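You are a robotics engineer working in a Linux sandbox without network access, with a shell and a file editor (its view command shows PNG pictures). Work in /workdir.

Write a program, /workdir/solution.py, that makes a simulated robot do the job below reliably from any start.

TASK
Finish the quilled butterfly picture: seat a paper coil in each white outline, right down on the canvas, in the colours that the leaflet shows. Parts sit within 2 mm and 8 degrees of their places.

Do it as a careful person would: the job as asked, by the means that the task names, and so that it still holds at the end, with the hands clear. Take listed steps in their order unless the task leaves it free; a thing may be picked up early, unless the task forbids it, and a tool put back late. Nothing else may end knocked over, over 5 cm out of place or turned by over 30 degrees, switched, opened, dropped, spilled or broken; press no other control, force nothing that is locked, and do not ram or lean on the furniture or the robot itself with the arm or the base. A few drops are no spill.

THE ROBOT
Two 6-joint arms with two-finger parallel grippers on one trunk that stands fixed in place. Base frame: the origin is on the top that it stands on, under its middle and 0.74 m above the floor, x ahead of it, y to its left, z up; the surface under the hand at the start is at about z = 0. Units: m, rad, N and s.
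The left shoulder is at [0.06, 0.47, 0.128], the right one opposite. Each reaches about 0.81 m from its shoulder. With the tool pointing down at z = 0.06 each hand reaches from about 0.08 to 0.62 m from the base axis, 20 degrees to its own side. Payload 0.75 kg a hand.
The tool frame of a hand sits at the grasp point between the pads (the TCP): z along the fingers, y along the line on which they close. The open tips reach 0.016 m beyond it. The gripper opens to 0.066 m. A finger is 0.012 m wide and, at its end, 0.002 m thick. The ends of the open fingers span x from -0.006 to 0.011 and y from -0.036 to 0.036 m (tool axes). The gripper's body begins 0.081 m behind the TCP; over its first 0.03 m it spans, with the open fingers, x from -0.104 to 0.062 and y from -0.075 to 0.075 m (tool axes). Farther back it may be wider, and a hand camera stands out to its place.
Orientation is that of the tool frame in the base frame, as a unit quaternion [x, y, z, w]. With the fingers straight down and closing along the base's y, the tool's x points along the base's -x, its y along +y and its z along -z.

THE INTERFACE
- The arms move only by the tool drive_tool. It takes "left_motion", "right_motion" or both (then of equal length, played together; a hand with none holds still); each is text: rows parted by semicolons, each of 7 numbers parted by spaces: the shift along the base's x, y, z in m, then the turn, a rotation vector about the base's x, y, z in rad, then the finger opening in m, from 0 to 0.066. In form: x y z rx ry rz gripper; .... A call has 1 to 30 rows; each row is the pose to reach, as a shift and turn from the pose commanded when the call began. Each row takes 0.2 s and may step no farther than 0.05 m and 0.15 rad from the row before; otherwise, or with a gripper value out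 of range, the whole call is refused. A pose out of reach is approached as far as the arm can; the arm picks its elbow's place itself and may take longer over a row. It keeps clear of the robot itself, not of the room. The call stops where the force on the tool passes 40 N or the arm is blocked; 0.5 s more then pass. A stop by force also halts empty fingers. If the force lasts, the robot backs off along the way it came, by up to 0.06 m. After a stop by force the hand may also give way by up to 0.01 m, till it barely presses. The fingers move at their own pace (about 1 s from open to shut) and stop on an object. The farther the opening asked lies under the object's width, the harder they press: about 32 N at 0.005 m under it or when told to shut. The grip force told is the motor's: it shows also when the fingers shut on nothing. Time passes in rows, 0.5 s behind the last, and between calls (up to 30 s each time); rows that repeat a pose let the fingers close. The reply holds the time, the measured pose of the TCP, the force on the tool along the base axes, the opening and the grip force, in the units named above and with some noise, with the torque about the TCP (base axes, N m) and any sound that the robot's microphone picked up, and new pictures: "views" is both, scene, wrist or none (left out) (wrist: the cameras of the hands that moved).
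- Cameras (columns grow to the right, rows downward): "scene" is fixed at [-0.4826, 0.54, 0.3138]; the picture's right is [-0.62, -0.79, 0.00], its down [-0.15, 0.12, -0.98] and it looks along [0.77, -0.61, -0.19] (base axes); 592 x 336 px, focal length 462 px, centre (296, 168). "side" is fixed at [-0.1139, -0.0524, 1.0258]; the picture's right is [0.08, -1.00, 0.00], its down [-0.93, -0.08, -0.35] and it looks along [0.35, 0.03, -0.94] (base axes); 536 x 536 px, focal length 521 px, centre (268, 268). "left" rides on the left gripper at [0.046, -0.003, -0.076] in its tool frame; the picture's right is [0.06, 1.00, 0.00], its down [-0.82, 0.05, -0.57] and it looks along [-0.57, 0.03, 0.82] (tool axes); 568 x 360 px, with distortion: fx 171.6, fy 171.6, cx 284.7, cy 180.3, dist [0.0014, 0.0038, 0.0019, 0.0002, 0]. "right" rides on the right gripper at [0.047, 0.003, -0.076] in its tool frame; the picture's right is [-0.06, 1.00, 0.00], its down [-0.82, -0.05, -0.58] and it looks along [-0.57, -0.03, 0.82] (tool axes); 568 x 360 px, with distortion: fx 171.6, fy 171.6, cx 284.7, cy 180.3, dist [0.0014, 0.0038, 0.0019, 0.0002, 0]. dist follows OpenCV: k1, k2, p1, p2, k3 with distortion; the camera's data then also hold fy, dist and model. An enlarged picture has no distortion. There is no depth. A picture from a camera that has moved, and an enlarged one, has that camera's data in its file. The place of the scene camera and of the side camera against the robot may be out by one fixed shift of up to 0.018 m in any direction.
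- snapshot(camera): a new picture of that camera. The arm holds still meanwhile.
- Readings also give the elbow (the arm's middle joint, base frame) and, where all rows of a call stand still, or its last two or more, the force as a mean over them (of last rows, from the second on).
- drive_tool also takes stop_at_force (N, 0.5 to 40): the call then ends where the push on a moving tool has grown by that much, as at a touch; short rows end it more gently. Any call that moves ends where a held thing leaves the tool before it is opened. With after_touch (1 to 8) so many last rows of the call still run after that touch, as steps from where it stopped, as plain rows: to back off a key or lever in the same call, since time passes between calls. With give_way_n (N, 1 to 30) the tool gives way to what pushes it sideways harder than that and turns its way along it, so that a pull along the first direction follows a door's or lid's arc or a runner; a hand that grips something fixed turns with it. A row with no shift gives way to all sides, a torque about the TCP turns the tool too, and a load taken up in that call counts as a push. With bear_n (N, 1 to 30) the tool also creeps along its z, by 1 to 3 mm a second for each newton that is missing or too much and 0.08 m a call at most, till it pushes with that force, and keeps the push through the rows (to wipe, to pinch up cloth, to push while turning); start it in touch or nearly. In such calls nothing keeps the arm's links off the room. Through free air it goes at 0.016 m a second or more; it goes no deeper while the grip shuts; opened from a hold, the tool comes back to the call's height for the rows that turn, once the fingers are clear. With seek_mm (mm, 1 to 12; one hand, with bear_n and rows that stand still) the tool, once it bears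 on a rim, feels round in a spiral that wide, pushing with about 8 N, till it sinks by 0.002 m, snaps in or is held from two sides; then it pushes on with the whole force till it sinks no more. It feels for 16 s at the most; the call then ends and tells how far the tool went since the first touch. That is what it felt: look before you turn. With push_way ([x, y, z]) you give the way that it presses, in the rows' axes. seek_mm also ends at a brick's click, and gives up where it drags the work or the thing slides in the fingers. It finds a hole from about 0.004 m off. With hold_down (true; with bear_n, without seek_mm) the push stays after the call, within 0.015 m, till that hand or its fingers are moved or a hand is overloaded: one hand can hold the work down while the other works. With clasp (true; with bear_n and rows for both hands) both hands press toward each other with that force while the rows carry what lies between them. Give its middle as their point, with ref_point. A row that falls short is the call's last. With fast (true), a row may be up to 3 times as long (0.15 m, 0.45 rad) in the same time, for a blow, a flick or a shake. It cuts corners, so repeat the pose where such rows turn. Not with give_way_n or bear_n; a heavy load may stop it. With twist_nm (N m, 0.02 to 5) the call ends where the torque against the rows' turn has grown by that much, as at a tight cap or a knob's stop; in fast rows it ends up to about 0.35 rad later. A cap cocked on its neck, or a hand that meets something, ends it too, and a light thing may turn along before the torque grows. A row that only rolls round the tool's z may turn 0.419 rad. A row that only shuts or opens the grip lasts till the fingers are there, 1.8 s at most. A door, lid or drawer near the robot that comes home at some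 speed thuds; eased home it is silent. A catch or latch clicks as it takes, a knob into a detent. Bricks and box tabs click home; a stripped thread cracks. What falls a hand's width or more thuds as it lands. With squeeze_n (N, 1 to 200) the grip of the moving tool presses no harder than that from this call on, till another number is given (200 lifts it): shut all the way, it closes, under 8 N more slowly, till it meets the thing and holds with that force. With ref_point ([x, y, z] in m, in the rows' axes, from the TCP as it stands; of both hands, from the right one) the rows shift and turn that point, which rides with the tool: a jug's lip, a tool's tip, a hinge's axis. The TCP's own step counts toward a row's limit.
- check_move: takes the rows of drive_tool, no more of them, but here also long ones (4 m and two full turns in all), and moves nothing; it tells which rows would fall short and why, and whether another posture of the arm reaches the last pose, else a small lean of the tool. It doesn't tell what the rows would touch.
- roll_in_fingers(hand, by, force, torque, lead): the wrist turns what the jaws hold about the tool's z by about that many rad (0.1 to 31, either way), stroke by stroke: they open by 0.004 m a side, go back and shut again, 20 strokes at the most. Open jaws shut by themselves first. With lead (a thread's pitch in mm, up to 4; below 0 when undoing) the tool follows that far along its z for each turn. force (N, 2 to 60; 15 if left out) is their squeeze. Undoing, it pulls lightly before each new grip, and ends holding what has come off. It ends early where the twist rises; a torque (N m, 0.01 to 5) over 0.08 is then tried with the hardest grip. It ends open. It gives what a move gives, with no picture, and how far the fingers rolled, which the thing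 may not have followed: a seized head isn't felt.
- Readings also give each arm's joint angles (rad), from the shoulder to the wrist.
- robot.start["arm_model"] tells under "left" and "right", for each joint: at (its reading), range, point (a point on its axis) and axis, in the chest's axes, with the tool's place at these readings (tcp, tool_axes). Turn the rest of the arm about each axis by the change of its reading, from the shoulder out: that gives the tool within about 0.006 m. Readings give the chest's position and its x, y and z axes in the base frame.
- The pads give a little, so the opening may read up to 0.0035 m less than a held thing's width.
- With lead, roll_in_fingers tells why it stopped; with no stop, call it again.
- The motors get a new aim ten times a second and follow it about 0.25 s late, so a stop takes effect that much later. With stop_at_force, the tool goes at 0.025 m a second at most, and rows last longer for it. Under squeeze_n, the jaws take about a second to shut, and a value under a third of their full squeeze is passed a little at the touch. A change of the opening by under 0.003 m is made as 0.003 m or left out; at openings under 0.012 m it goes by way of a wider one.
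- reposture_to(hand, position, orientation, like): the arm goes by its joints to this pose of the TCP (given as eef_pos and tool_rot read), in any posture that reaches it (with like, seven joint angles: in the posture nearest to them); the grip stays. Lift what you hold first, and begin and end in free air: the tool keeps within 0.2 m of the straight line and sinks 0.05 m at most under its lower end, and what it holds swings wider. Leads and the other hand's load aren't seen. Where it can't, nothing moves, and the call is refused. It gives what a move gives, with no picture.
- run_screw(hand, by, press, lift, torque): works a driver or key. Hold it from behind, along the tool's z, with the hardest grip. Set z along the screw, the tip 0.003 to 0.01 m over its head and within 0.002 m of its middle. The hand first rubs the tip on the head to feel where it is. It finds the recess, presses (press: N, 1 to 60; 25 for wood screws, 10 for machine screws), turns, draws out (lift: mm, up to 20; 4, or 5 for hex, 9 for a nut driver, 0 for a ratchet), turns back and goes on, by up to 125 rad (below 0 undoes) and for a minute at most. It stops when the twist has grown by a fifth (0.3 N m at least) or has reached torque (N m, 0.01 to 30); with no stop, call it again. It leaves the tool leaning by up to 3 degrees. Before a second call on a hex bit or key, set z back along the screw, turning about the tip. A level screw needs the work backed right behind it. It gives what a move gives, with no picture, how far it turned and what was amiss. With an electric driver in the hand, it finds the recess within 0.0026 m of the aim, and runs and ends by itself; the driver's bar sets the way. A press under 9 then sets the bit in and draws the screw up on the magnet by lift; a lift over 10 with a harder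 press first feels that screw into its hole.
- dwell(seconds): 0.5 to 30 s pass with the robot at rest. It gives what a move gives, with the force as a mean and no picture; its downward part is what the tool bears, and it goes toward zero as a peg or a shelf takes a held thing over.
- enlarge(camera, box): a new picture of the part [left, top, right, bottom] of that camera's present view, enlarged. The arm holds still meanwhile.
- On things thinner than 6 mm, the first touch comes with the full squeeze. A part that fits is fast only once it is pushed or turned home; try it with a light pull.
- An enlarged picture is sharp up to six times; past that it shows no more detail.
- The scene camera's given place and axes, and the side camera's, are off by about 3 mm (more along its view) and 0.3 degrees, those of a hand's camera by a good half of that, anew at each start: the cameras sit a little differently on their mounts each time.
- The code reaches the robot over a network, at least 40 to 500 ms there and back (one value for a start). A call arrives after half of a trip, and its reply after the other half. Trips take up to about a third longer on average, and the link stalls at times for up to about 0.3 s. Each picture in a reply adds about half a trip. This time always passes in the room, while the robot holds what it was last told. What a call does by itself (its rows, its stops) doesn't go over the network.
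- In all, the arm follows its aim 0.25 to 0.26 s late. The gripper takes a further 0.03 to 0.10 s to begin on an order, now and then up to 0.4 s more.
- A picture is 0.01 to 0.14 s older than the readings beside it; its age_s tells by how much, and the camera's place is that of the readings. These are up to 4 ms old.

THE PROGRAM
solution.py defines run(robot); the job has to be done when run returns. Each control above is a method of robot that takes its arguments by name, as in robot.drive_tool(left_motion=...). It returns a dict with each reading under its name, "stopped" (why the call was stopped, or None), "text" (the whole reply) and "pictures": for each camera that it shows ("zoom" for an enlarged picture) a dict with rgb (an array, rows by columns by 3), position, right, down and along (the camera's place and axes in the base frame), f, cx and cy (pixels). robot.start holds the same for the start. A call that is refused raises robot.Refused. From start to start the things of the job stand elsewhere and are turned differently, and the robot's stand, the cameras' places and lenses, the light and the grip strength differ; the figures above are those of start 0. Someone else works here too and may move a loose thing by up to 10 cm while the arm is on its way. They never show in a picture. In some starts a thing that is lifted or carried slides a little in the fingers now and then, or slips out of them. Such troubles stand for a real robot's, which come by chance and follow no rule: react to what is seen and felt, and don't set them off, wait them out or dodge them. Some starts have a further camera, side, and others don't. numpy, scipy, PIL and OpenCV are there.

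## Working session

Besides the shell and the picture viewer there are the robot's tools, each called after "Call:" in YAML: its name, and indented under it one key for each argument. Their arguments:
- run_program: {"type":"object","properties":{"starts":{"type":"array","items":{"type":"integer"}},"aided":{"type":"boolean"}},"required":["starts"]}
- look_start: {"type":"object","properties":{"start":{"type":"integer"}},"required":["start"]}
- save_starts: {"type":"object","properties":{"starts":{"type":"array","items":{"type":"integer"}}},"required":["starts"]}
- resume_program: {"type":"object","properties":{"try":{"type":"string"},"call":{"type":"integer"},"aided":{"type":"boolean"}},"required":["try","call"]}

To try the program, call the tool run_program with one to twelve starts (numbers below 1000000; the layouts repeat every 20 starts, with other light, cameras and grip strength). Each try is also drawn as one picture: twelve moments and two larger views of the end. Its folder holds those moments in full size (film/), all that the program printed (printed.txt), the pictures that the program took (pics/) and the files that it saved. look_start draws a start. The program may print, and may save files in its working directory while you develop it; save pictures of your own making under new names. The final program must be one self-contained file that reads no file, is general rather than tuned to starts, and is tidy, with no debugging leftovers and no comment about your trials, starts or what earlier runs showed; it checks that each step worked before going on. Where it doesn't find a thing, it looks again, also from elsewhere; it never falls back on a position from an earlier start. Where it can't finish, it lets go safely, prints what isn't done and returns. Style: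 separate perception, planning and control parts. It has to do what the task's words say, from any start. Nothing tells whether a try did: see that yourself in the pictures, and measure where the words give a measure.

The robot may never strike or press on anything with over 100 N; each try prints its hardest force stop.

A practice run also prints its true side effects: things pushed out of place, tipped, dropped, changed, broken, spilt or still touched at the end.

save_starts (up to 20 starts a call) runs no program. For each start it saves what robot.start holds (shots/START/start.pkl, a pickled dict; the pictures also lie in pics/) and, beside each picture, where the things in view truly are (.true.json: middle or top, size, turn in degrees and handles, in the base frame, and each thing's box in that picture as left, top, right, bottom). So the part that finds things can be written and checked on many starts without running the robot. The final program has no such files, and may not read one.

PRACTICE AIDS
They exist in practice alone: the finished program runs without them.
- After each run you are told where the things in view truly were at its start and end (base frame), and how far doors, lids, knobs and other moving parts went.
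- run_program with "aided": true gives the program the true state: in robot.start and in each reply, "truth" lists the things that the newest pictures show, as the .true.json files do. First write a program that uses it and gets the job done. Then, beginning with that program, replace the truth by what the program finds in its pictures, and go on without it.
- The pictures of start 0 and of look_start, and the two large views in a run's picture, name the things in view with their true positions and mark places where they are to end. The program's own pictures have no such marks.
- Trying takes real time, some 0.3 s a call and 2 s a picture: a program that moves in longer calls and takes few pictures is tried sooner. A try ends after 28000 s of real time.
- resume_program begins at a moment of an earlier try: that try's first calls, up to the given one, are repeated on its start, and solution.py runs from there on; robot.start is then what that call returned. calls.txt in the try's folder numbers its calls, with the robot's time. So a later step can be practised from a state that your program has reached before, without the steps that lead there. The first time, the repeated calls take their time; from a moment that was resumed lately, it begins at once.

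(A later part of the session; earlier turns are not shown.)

View /workdir/v/sheet_side_0.png

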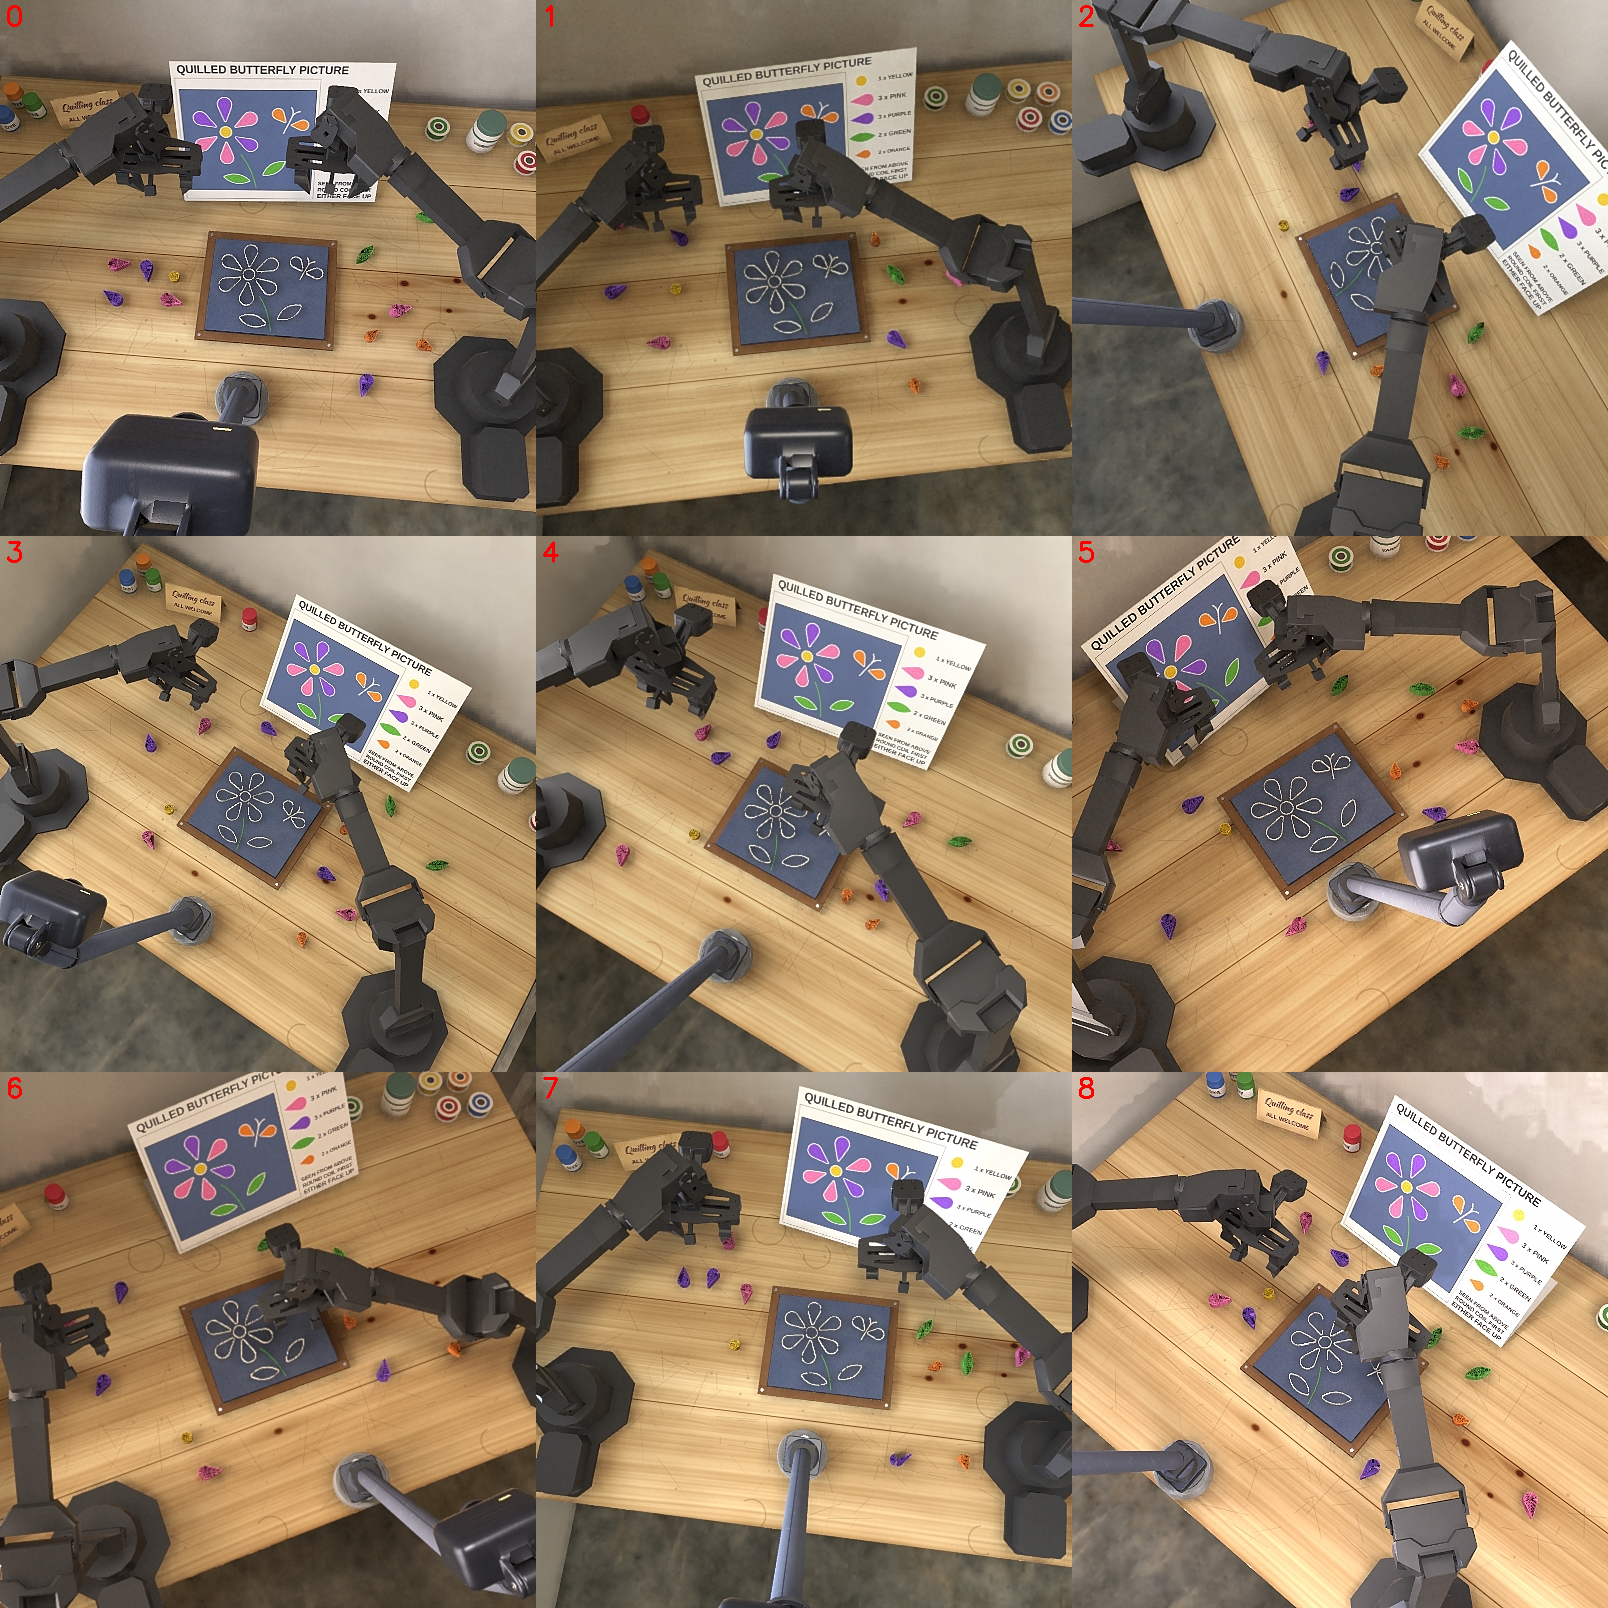

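View /workdir/v/sheet_side_1.png

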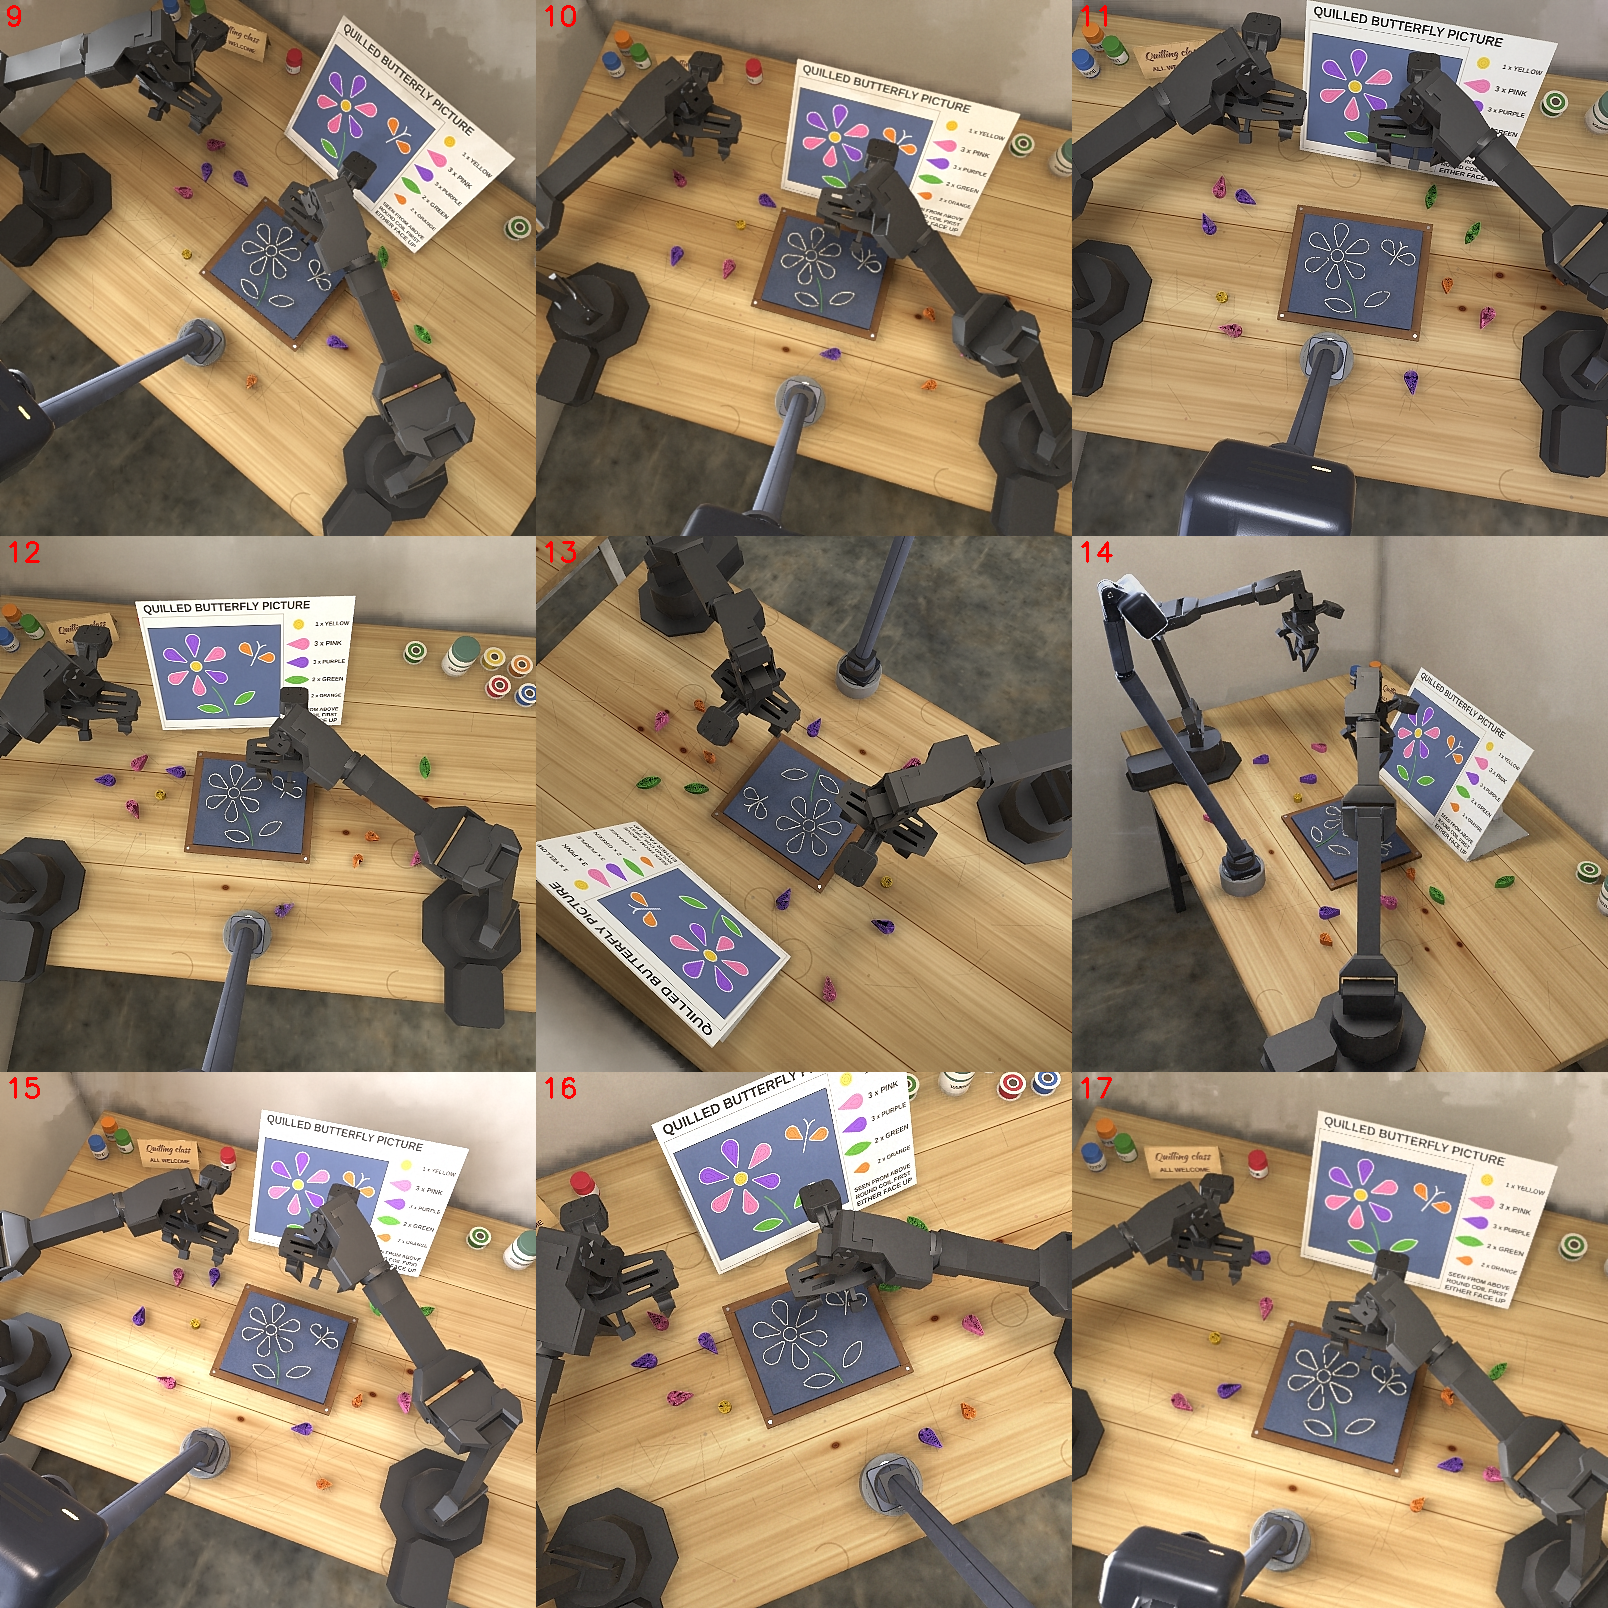

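View /workdir/v/sheet_scene_0.png

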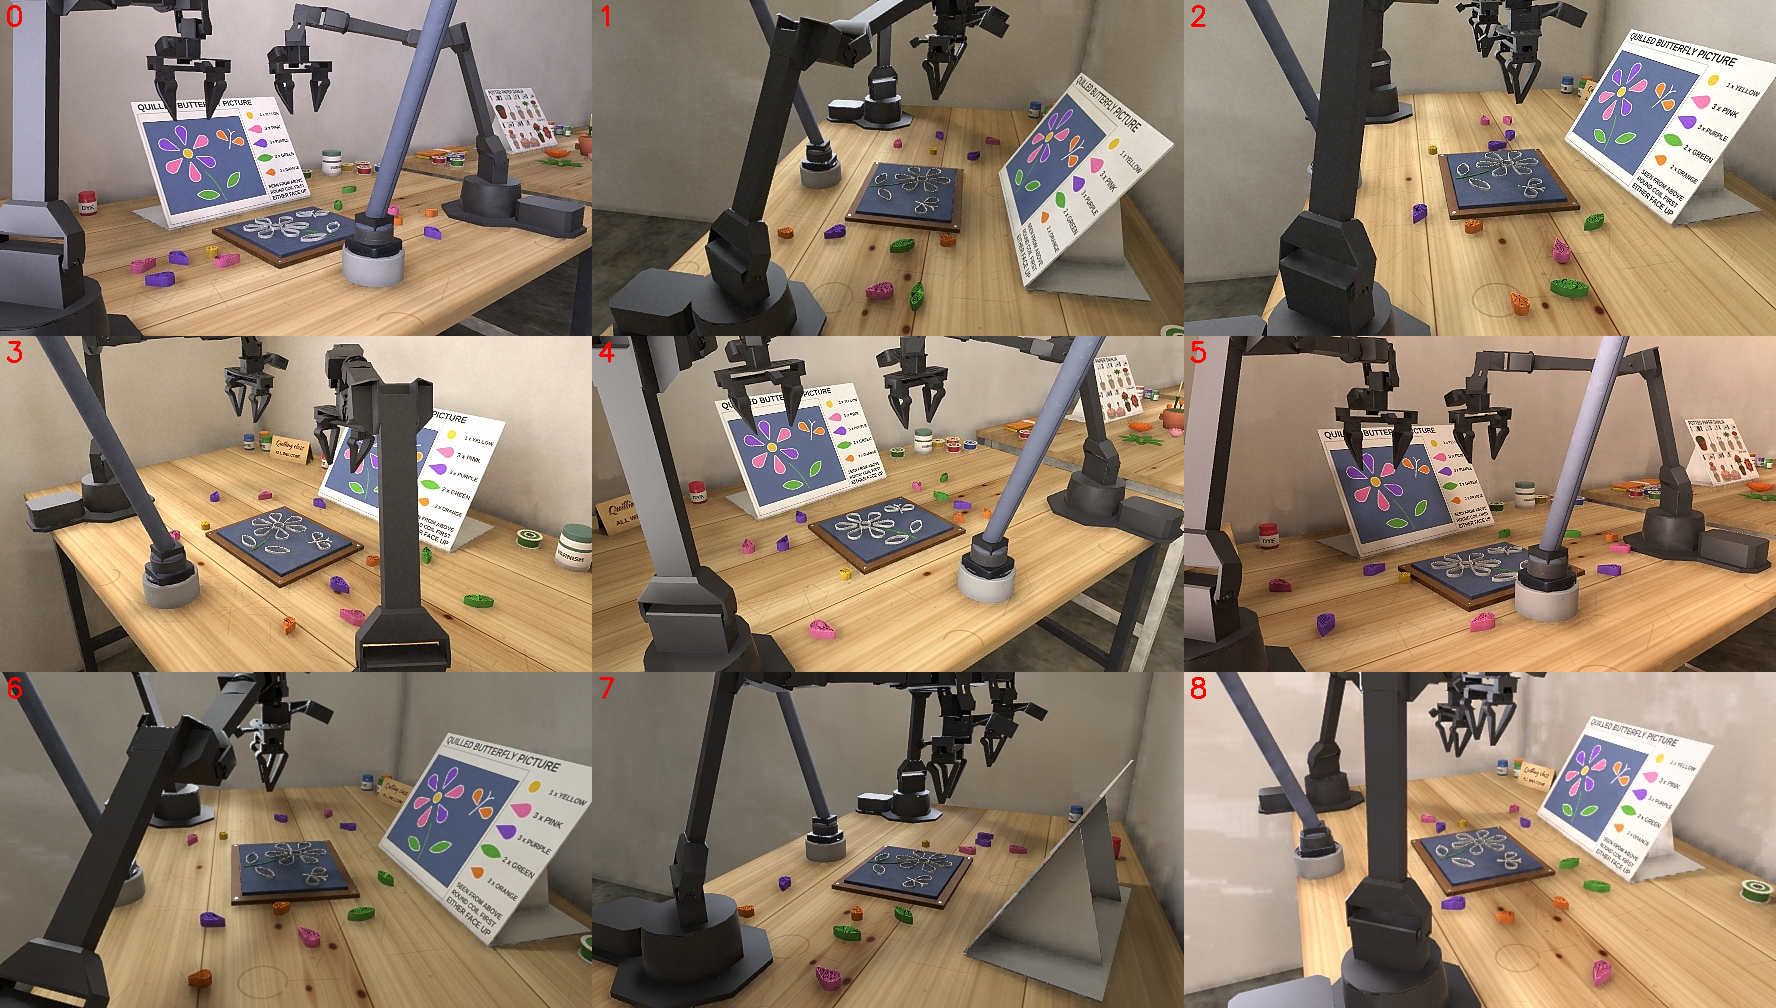

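```bash
cd /workdir; cat > ranges.py <<'E'
import json,glob,numpy as np,pickle
for s in range(20):
    T={}
    for f in glob.glob(f'shots/{s}/pics/*.true.json'):
        for t in json.load(open(f))['things']:
            T[(t['name'],tuple(t['centre']))]=t
    d=pickle.load(open(f'shots/{s}/start.pkl','rb'))
    o=[]
    for t in T.values():
        if t['name'] in('outlined canvas','leaflet'): o.append(f"{t['name'][:4]} {t['centre'][:2]} {t['yaw']:.0f} {t['size']}")
    print(s,' | '.join(sorted(o)), d['chest position'])
    print('    ',' '.join(f"{t['name'][0]}({t['centre'][0]*100:.0f},{t['centre'][1]*100:.0f})" for t in sorted(T.values(),key=lambda t:t['centre'][1]) if 'coil' in t['name']), set(t['name'] for t in T.values() if 'coil' not in t['name'])-{'outlined canvas','leaflet'})
E
python3 ranges.py
```

```text
0 leaf [0.531, -0.031] -86 [0.42, 0.193, 0.265] | outl [0.23, -0.03] -90 [0.24, 0.2, 0.022] [0.0, 0.0, 0.1281]
     l(42,-36) w(14,-35) p(21,-30) w(15,-24) p(5,-23) l(32,-23) p(19,16) r(24,17) p(25,23) p(26,29) p(18,29) {'dye tub'}
1 leaf [0.543, -0.092] -87 [0.42, 0.193, 0.265] | outl [0.23, -0.03] -90 [0.24, 0.2, 0.022] [0.0001, 0.0, 0.1281]
     p(23,-36) l(29,-36) w(1,-24) l(24,-24) p(11,-22) w(33,-21) p(38,20) r(26,21) p(15,26) p(43,32) p(27,34) {'dye tub'}
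2 leaf [0.651, -0.027] -83 [0.42, 0.193, 0.265] | outl [0.33, -0.03] -90 [0.24, 0.2, 0.022] [0.0001, 0.0, 0.128]
     w(28,-40) l(35,-38) p(37,-29) l(45,-22) w(25,-21) p(16,-15) r(20,14) p(36,15) p(40,21) p(42,32) p(36,34) set()
3 leaf [0.621, -0.04] -90 [0.42, 0.193, 0.265] | outl [0.28, 0.02] -90 [0.24, 0.2, 0.022] [0.0001, 0.0, 0.1281]
     l(40,-39) p(20,-27) l(47,-23) w(10,-22) p(25,-19) w(37,-17) p(48,11) p(10,19) r(18,20) p(40,25) p(30,33) {'dye tub'}
4 leaf [0.622, 0.038] -84 [0.42, 0.193, 0.265] | outl [0.28, 0.02] -90 [0.24, 0.2, 0.022] [0.0001, -0.0001, 0.128]
     l(43,-31) w(19,-22) p(26,-21) l(34,-21) p(43,-20) w(22,-15) p(45,15) r(18,19) p(36,24) p(6,30) p(39,30) set()
5 leaf [0.528, -0.051] -81 [0.42, 0.193, 0.265] | outl [0.18, -0.03] -90 [0.24, 0.2, 0.022] [0.0, -0.0, 0.128]
     w(18,-40) l(26,-35) p(11,-34) l(36,-22) p(4,-21) w(15,-20) p(1,12) r(24,13) p(31,15) p(14,31) p(33,32) {'quilling class sign', 'ribbon reel', 'dye tub'}
6 leaf [0.674, -0.029] -84 [0.42, 0.193, 0.265] | outl [0.33, 0.07] -90 [0.24, 0.2, 0.022] [-0.0001, -0.0002, 0.128]
     w(17,-28) p(33,-19) l(43,-14) p(18,-13) w(30,-10) l(52,-1) p(11,26) r(19,28) p(52,31) p(35,40) p(48,42) set()
7 leaf [0.55, -0.111] -101 [0.42, 0.193, 0.265] | outl [0.23, -0.03] -90 [0.24, 0.2, 0.022] [-0.0, -0.0, 0.1282]
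     p(26,-44) w(2,-33) l(23,-32) w(21,-25) l(29,-23) p(2,-20) p(32,16) r(21,17) p(44,22) p(35,24) p(34,30) {'quilling class sign', 'dye tub'}
8 leaf [0.67, -0.102] -93 [0.42, 0.193, 0.265] | outl [0.33, -0.08] -90 [0.24, 0.2, 0.022] [-0.0001, 0.0002, 0.1279]
     p(34,-52) w(28,-33) w(39,-33) l(49,-30) p(21,-26) l(50,-20) p(52,6) p(30,11) r(37,12) p(54,17) p(29,19) set()
9 leaf [0.575, -0.043] -96 [0.42, 0.193, 0.265] | outl [0.23, -0.03] -90 [0.24, 0.2, 0.022] [-0.0, 0.0001, 0.128]
     p(22,-39) l(32,-36) w(35,-26) p(18,-23) l(40,-19) w(0,-13) r(13,16) p(35,18) p(31,25) p(24,26) p(38,28) set()
10 leaf [0.538, -0.036] -90 [0.42, 0.193, 0.265] | outl [0.28, 0.02] -90 [0.24, 0.2, 0.022] [-0.0, -0.0, 0.1279]
     p(20,-31) l(33,-27) w(10,-25) w(25,-22) l(38,-14) p(11,-3) p(40,19) p(22,23) r(33,24) p(22,35) p(40,41) {'quilling class sign', 'dye tub'}
11 leaf [0.506, -0.089] -92 [0.42, 0.193, 0.265] | outl [0.18, -0.03] -90 [0.24, 0.2, 0.022] [-0.0001, -0.0001, 0.1281]
     w(23,-44) p(12,-29) l(29,-25) w(18,-21) p(-2,-16) l(36,-16) p(3,20) p(30,22) r(9,22) p(31,27) p(23,28) {'ribbon reel', 'dye tub'}
12 leaf [0.565, 0.051] -83 [0.42, 0.193, 0.265] | outl [0.28, 0.02] -90 [0.24, 0.2, 0.022] [-0.0, 0.0001, 0.1281]
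     l(41,-37) p(19,-36) l(35,-28) w(23,-25) w(18,-22) p(6,-7) p(34,20) r(28,23) p(25,28) p(36,29) p(31,36) set()
13 leaf [0.66, 0.015] -94 [0.42, 0.193, 0.265] | outl [0.33, 0.07] -90 [0.24, 0.2, 0.022] [0.0, -0.0002, 0.128]
     p(34,-29) w(26,-25) l(47,-22) w(35,-16) l(42,-13) p(16,-1) p(50,16) p(12,21) r(36,30) p(58,32) p(43,34) set()
14 leaf [0.562, 0.036] -87 [0.42, 0.193, 0.265] | outl [0.28, 0.02] -90 [0.24, 0.2, 0.022] [0.0001, 0.0001, 0.1279]
     l(52,-28) w(9,-24) l(36,-24) p(25,-21) p(13,-18) w(34,-16) r(23,20) p(1,23) p(28,26) p(37,38) p(21,40) set()
15 leaf [0.627, -0.107] -85 [0.42, 0.193, 0.265] | outl [0.28, -0.08] -90 [0.24, 0.2, 0.022] [0.0001, 0.0001, 0.1281]
     p(24,-36) l(46,-36) w(21,-27) w(2,-25) l(44,-25) p(12,-17) r(26,13) p(39,14) p(12,14) p(36,22) p(24,26) {'dye tub'}
16 leaf [0.575, -0.058] -85 [0.42, 0.193, 0.265] | outl [0.28, 0.02] -90 [0.24, 0.2, 0.022] [-0.0, 0.0001, 0.128]
     p(20,-25) w(33,-24) l(42,-24) w(6,-18) l(32,-15) p(4,-10) p(34,20) r(22,21) p(42,28) p(27,28) p(35,32) set()
17 leaf [0.633, -0.082] -90 [0.42, 0.193, 0.265] | outl [0.28, -0.03] -90 [0.24, 0.2, 0.022] [0.0001, -0.0, 0.128]
     p(21,-33) l(40,-30) p(21,-25) w(33,-22) w(12,-21) l(40,-21) p(41,16) p(24,17) p(51,21) r(32,23) p(19,25) {'quilling class sign', 'dye tub'}
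18 leaf [0.639, 0.025] -77 [0.42, 0.193, 0.265] | outl [0.33, 0.07] -90 [0.24, 0.2, 0.022] [-0.0001, 0.0001, 0.1281]
     p(16,-30) l(52,-28) w(33,-24) l(43,-13) w(25,-12) p(14,-2) p(46,20) r(42,27) p(26,28) p(58,30) p(43,33) set()
19 leaf [0.567, -0.004] -89 [0.42, 0.193, 0.265] | outl [0.23, -0.03] -90 [0.24, 0.2, 0.022] [-0.0001, -0.0001, 0.1279]
     p(25,-32) w(7,-30) l(50,-26) l(35,-26) w(29,-24) p(5,-15) p(40,7) r(18,15) p(15,25) p(32,28) p(34,34) {'quilling class sign', 'dye tub'}
```

```bash
cd /workdir; cat > solution.py <<'E'
import numpy as np, pickle, time
from scipy.spatial.transform import Rotation as R
LOG=[]
def rows(dp,dr,g,n=None,hold=0):
    dp=np.array(dp,float);dr=np.array(dr,float)
    n=n or int(max(1,np.ceil(np.linalg.norm(dp)/0.03),np.ceil(np.linalg.norm(dr)/0.12)))
    o=[list(dp*(i+1)/n)+list(dr*(i+1)/n)+[g] for i in range(n)]
    o+=[o[-1]]*hold
    return ';'.join(' '.join('%.5f'%v for v in r) for r in o)
def run(robot):
    s=robot.start
    print({k:v for k,v in s.items() if k=='truth'})
    def keep(r,tag):
        LOG.append((tag,r)); print(tag, r['text'][:900] if 'pictures' not in r or True else '')
        return r
    r=keep(robot.drive_tool(right_motion=rows([-0.08,-0.2,0],[0,0,0],0.066,hold=2),left_motion=rows([-0.1,0.1,0],[0,0,0],0.066,n=8,hold=2),views='none'),'away')
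    r=keep(robot.enlarge(camera='side',box=[195,225,345,355]),'z')
    r=keep(robot.enlarge(camera='side',box=[165,55,405,205]),'z')
    r=keep(robot.drive_tool(left_motion=rows([0.03,-0.25,-0.17],[0,0,0],0.066,hold=2),views='wrist'),'over')
    r=keep(robot.enlarge(camera='left',box=[184,0,384,130]),'z')
    r=keep(robot.enlarge(camera='left',box=[234,100,334,170]),'z')
    r=keep(robot.drive_tool(left_motion=rows([0,0,-0.03],[0,0,0],0.03,hold=4),views='wrist'),'over')
    r=keep(robot.enlarge(camera='left',box=[214,60,354,200]),'z')
    pickle.dump(LOG,open('log.pkl','wb'))
E
```

```text
(no output)
```

Call:
run_program:
  starts: [0]
  aided: true

```text
start 0: the program ran to its end; ended at 9 s after 8 calls; force stops 0; side effects: none; picture: runs/002_start0/film.png
truly, at the start (base frame, m): round coil middle [0.237, 0.167, 0.008], turned 118.0 degrees; petal coil middle [0.256, 0.286, 0.008], turned 100.0 degrees; petal coil middle [0.184, 0.288, 0.008], turned -119.0 degrees; petal coil middle [0.047, -0.233, 0.008], turned -14.0 degrees; petal coil middle [0.186, 0.165, 0.008], turned 78.0 degrees; petal coil middle [0.206, -0.303, 0.008], turned 108.0 degrees; petal coil middle [0.246, 0.226, 0.008], turned 13.0 degrees; leaf coil middle [0.321, -0.228, 0.008], turned 139.0 degrees; leaf coil middle [0.421, -0.365, 0.008], turned -98.0 degrees; wing coil middle [0.148, -0.245, 0.008], turned 134.0 degrees; wing coil middle [0.135, -0.35, 0.008], turned 63.0 degrees; leaflet middle [0.531, -0.031, 0.133], turned -86.0 degrees; outlined canvas middle [0.23, -0.03, 0.011], turned -90.0 degrees; dye tub middle [0.66, 0.27, 0.027], turned -105.0 degrees
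truly, at the end (base frame, m): round coil middle [0.237, 0.167, 0.008], turned 118.0 degrees; petal coil middle [0.256, 0.286, 0.008], turned 100.0 degrees; petal coil middle [0.184, 0.288, 0.008], turned -119.0 degrees; petal coil middle [0.047, -0.233, 0.008], turned -14.0 degrees; petal coil middle [0.186, 0.165, 0.008], turned 78.0 degrees; petal coil middle [0.206, -0.303, 0.008], turned 108.0 degrees; petal coil middle [0.246, 0.226, 0.008], turned 13.0 degrees; leaf coil middle [0.321, -0.228, 0.008], turned 139.0 degrees; leaf coil middle [0.421, -0.365, 0.008], turned -98.0 degrees; wing coil middle [0.148, -0.245, 0.008], turned 134.0 degrees; wing coil middle [0.135, -0.35, 0.008], turned 63.0 degrees; outlined canvas middle [0.23, -0.03, 0.011], turned -90.0 degrees; leaflet middle [0.531, -0.031, 0.133], turned -86.0 degrees
21]
right_eef_pos: [0.2535, -0.3209, 0.2576]
right_tool_rot: [0.0, 1.0, -0.002, -0.003]
right_force: [5.7, 4.9, 3.9]
right_mean force: [5.2, 4.42, 2.97]
right_ft_torque: [0.09, -0.22, -0.02]
right_finger_gap: 0.0659
right_grip_force: 0.0
right_joint angles: [0.656, -0.37, 0.0, 1.847, 0.002, 1.672, 0.656]
right_elbow: [0.0179, -0.5021, 0.4289]
left joints allow a turn about the tool's z of: [3.84, -2.094]
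right joints allow a turn about the tool's z of: [2.269, -3.665]
chest position: [0.0, 0.0, 0.1281]
chest axes: [[1.0, 0.0, 0.0], [0.0, 1.0, 0.0], [0.0,
z 3.57 times; it has an f, cx and cy of its own
z 2.23 times; it has an f, cx and cy of its own
over time: 6.4
left_eef_pos: [0.2434, 0.0193, 0.0861]
left_tool_rot: [0.002, 1.0, 0.008, -0.001]
left_force: [-3.3, 10.4, -1.7]
left_mean force: [-3.83, 9.98, -1.24]
left_ft_torque: [0.1, -0.02, -0.05]
left_finger_gap: 0.0659
left_grip_force: 0.1
left_joint angles: [1.185, 0.513, 0.0, 1.307, -0.003, 1.337, 1.183]
left_elbow: [0.1351, 0.2849, 0.3599]
right_eef_pos: [0.2531, -0.3217, 0.2571]
right_tool_rot: [0.0, 1.0, -0.003, -0.003]
right_force: [3.7, 4.1, 1.3]
right_mean force: [4.58, 4.62, 1.86]
right_ft_torque: [0.07, -0.23, -0.01]
right_finger_gap: 0.0659
right_grip_force: 0.1
right_joint angles: [0.654, -0.372, 0.0, 1.85, 0.002, 1.672, 0.653]
right_elbow: [0.017, -0.503, 0.4291]
left joints allow a turn about the tool's z of: [4.189, -1.745]
chest position: [0.0, 0.0, 0.1281]
chest axes: [[1.0, 0.0, 0.0], [0.0, 1.0, 0.0], [0.0, 0.0, 1.0]]
z 2.75 times; it has an f, cx and cy of its own
z 5.10 times; it has an f, cx and cy of its own
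over time: 8.7
left_eef_pos: [0.2445, 0.0151, 0.0614]
left_tool_rot: [0.002, 1.0, 0.003, 0.001]
left_force: [1.2, -3.6, 3.9]
left_mean force: [1.48, -2.83, 3.5]
left_ft_torque: [0.2, 0.07, -0.01]
left_finger_gap: 0.0301
left_grip_force: 0.0
left_joint angles: [1.187, 0.545, 0.0, 1.339, -0.003, 1.262, 1.183]
left_elbow: [0.137, 0.2789, 0.354]
right_eef_pos: [0.253, -0.3221, 0.2571]
right_tool_rot: [0.0, 1.0, -0.003, -0.003]
right_force: [2.9, 3.7, 1.4]
right_mean force: [3.29, 3.5, 0.84]
right_ft_torque: [0.1, -0.19, -0.04]
right_finger_gap: 0.0659
right_grip_force: 0.0
right_joint angles: [0.653, -0.374, 0.0, 1.85, 0.002, 1.672, 0.653]
right_elbow: [0.017, -0.503, 0.4291]
left joints allow a turn about the tool's z of: [4.189, -1.745]
chest position: [0.0, 0.0, 0.1281]
chest axes: [[1.0, 0.0, 0.0], [0.0, 1.0, 0.0], [0.0, 0.0, 1.0]]
z 2.55 times; it has an f, cx and cy of its own
```

```bash
cd /workdir; ls -R runs/002_start0 | head -50; cat runs/002_start0/calls.txt; head -c 3000 runs/002_start0/printed.txt; cat runs/002_start0/pics/*zoom*.json; python3 -c "
from PIL import Image;import glob
for f in sorted(glob.glob('runs/002_start0/pics/*.png')): print(f,Image.open(f).size)"
```

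```text
runs/002_start0:
calls.txt
film
film.png
log.pkl
pics
printed.txt
solution.py

runs/002_start0/film:
00_0s.png
01_0s.png
02_0s.png
03_6s.png
04_6s.png
05_6s.png
06_6s.png
07_6s.png
08_6s.png
09_9s.png
10_9s.png
11_9s.png

runs/002_start0/pics:
000_left.json
000_left.png
000_right.json
000_right.png
000_scene.json
000_scene.png
000_side.json
000_side.png
002_zoom.json
002_zoom.png
003_zoom.json
003_zoom.png
004_left.json
004_left.png
006_zoom.json
006_zoom.png
007_zoom.json
007_zoom.png
008_left.json
008_left.png
009_zoom.json
009_zoom.png
1 2.6 s drive_tool
2 2.8 s enlarge
3 3.0 s enlarge
4 6.4 s drive_tool
5 6.7 s enlarge
6 6.9 s enlarge
7 8.7 s drive_tool
8 8.9 s enlarge
{'truth': [{'name': 'round coil', 'centre': [0.237, 0.167, 0.008], 'size': [0.022, 0.022, 0.015], 'yaw': 118.0, 'tilt': 0, 'foot_top_z': [0.0, 0.015]}, {'name': 'petal coil', 'centre': [0.256, 0.286, 0.008], 'size': [0.046, 0.026, 0.015], 'yaw': 100.0, 'tilt': 0, 'foot_top_z': [0.0, 0.015]}, {'name': 'petal coil', 'centre': [0.184, 0.288, 0.008], 'size': [0.046, 0.026, 0.015], 'yaw': -119.0, 'tilt': 0, 'foot_top_z': [0.0, 0.015]}, {'name': 'petal coil', 'centre': [0.047, -0.233, 0.008], 'size': [0.046, 0.026, 0.015], 'yaw': -14.0, 'tilt': 0, 'foot_top_z': [0.0, 0.015]}, {'name': 'petal coil', 'centre': [0.186, 0.165, 0.008], 'size': [0.046, 0.026, 0.015], 'yaw': 78.0, 'tilt': 0, 'foot_top_z': [0.0, 0.015]}, {'name': 'petal coil', 'centre': [0.206, -0.303, 0.008], 'size': [0.046, 0.026, 0.015], 'yaw': 108.0, 'tilt': 0, 'foot_top_z': [0.0, 0.015]}, {'name': 'petal coil', 'centre': [0.246, 0.226, 0.008], 'size': [0.046, 0.026, 0.015], 'yaw': 13.0, 'tilt': 0, 'foot_top_z': [0.0, 0.015]}, {'name': 'leaf coil', 'centre': [0.321, -0.228, 0.008], 'size': [0.052, 0.021, 0.015], 'yaw': 139.0, 'tilt': 0,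 'foot_top_z': [0.0, 0.015]}, {'name': 'leaf coil', 'centre': [0.421, -0.365, 0.008], 'size': [0.052, 0.021, 0.015], 'yaw': -98.0, 'tilt': 0, 'foot_top_z': [0.0, 0.015]}, {'name': 'wing coil', 'centre': [0.148, -0.245, 0.008], 'size': [0.032, 0.021, 0.015], 'yaw': 134.0, 'tilt': 0, 'foot_top_z': [0.0, 0.015]}, {'name': 'wing coil', 'centre': [0.135, -0.35, 0.008], 'size': [0.032, 0.021, 0.015], 'yaw': 63.0, 'tilt': 0, 'foot_top_z': [0.0, 0.015]}, {'name': 'leaflet', 'centre': [0.531, -0.031, 0.133], 'size': [0.42, 0.193, 0.265], 'yaw': -86.0, 'tilt': 0, 'foot_top_z': [0.0, 0.265]}, {'name': 'outlined canvas', 'centre': [0.23, -0.03, 0.011], 'size': [0.24, 0.2, 0.022], 'yaw': -90.0, 'tilt': 0, 'foot_top_z': [0.0, 0.022]}, {'name': 'dye tub', 'centre': [0.66, 0.27, 0.027], 'size': [0.04, 0.04, 0.053], 'yaw': -105.0, 'tilt': 0, 'foot_top_z': [0.0, 0.053]}]}
away time: 2.6
left_eef_pos: [0.2163, 0.261, 0.2582]
left_tool_rot: [0.001, 1.0, 0.004, -0.003]
left_force: [5.2, -5.9, 3.8]
left_mean force: [4.43, -5.18, 3.62]
left_ft_torque: [-0.14, -0.15, -0.04]
left_finger_gap: 0.0659
left_grip_force: 0.0
left_joint angles: [0.93, -0.312, 0.0, 1.796, -0.002, 1.669, 0.927]
left_elbow: [0.039, 0.4981, 0.4321]
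right_eef_pos: [0.2535, -0.3209, 0.2576]
right_tool_rot: [0.0, 1.0, -0.002, -0.003]
right_force: [5.7, 4.9, 3.9]
right_mean force: [5.2, 4.42, 2.97]
right_ft_torque: [0.09, -0.22, -0.02]
right_finger_gap: 0.0659
right_grip_force: 0.0
right_joint angles: [0.656, -0.37, 0.0, 1.847, 0.002, 1.672, 0.656]
right_elbow: [0.0179, -0.5021, 0.4289]
left joints allow a turn about the tool's z of: [3.84, -2.094]
right joints allow a turn about the tool's z of: [2.269, -3.665]
chest position: [0.0, 0.0, 0.1281]
chest axes: [[1.0, 0.0, 0.0], [0.0, 1.0, 0.0], [0.0,
z 3.57 times; it has an f, cx and cy of its own
z 2.23 times; it has an f, cx and cy of its own
over time: 6.4
left_e{"position": [-0.1139, -0.0524, 1.0258], "right": [0.0831, -0.9965, 0.0], "down": [-0.934, -0.0779, -0.3488], "along": [0.3476, 0.029, -0.9372], "f": 1861.7, "cx": 260.9, "cy": 189.4, "age_s": 0.126}{"position": [-0.1139, -0.0524, 1.0258], "right": [0.0831, -0.9965, 0.0], "down": [-0.934, -0.0779, -0.3488], "along": [0.3476, 0.029, -0.9372], "f": 1163.6, "cx": 230.0, "cy": 576.2, "age_s": 0.109}{"position": [0.1969, 0.0151, 0.163], "right": [-0.0573, 0.9983, 0.0155], "down": [0.8174, 0.038, 0.5749], "along": [0.5733, 0.0456, -0.818], "f": 472.3, "cx": 285.9, "cy": 495.9, "age_s": 0.046}{"position": [0.1969, 0.0151, 0.1631], "right": [-0.0572, 0.9983, 0.0153], "down": [0.8173, 0.0381, 0.5749], "along": [0.5734, 0.0454, -0.818], "f": 874.6, "cx": 287.6, "cy": 409.9, "age_s": 0.03}{"position": [0.1973, 0.012, 0.1381], "right": [-0.0565, 0.9984, 0.0048], "down": [0.815, 0.0434, 0.5779], "along": [0.5767, 0.0365, -0.8161], "f": 437.2, "cx": 285.7, "cy": 307.1, "age_s": 0.03}runs/002_start0/pics/000_left.png (568, 360)
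runs/002_start0/pics/000_right.png (568, 360)
runs/002_start0/pics/000_scene.png (592, 336)
runs/002_start0/pics/000_side.png (536, 536)
runs/002_start0/pics/002_zoom.png (536, 536)
runs/002_start0/pics/003_zoom.png (536, 536)
runs/002_start0/pics/004_left.png (568, 360)
runs/002_start0/pics/006_zoom.png (568, 357)
runs/002_start0/pics/007_zoom.png (568, 357)
runs/002_start0/pics/008_left.png (568, 360)
runs/002_start0/pics/009_zoom.png (568, 357)
```

```bash
cd /workdir; cat > mont.py <<'E'
import sys,numpy as np
from PIL import Image
def mont(ims,out,cols=2,scale=1):
    ims=[np.array(Image.open(i).convert('RGB')) if isinstance(i,str) else i for i in ims]
    H=max(i.shape[0] for i in ims);W=max(i.shape[1] for i in ims)
    rows=(len(ims)+cols-1)//cols
    S=np.zeros((H*rows,W*cols,3),np.uint8)
    for k,i in enumerate(ims):
        if i.ndim==2: i=np.dstack([i]*3)
        S[k//cols*H:k//cols*H+i.shape[0],k%cols*W:k%cols*W+i.shape[1]]=i
    im=Image.fromarray(S)
    if scale!=1: im=im.resize((int(im.width*scale),int(im.height*scale)),Image.LANCZOS)
    im.save(out)
if __name__=='__main__':
    mont(sys.argv[4:],sys.argv[1],int(sys.argv[2]),float(sys.argv[3]))
E
P=runs/002_start0/pics; python3 mont.py v/a.png 2 1 $P/002_zoom.png $P/003_zoom.png; python3 mont.py v/b.png 3 1 $P/004_left.png $P/006_zoom.png $P/007_zoom.png $P/008_left.png $P/009_zoom.png
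```

```text
(no output)
```

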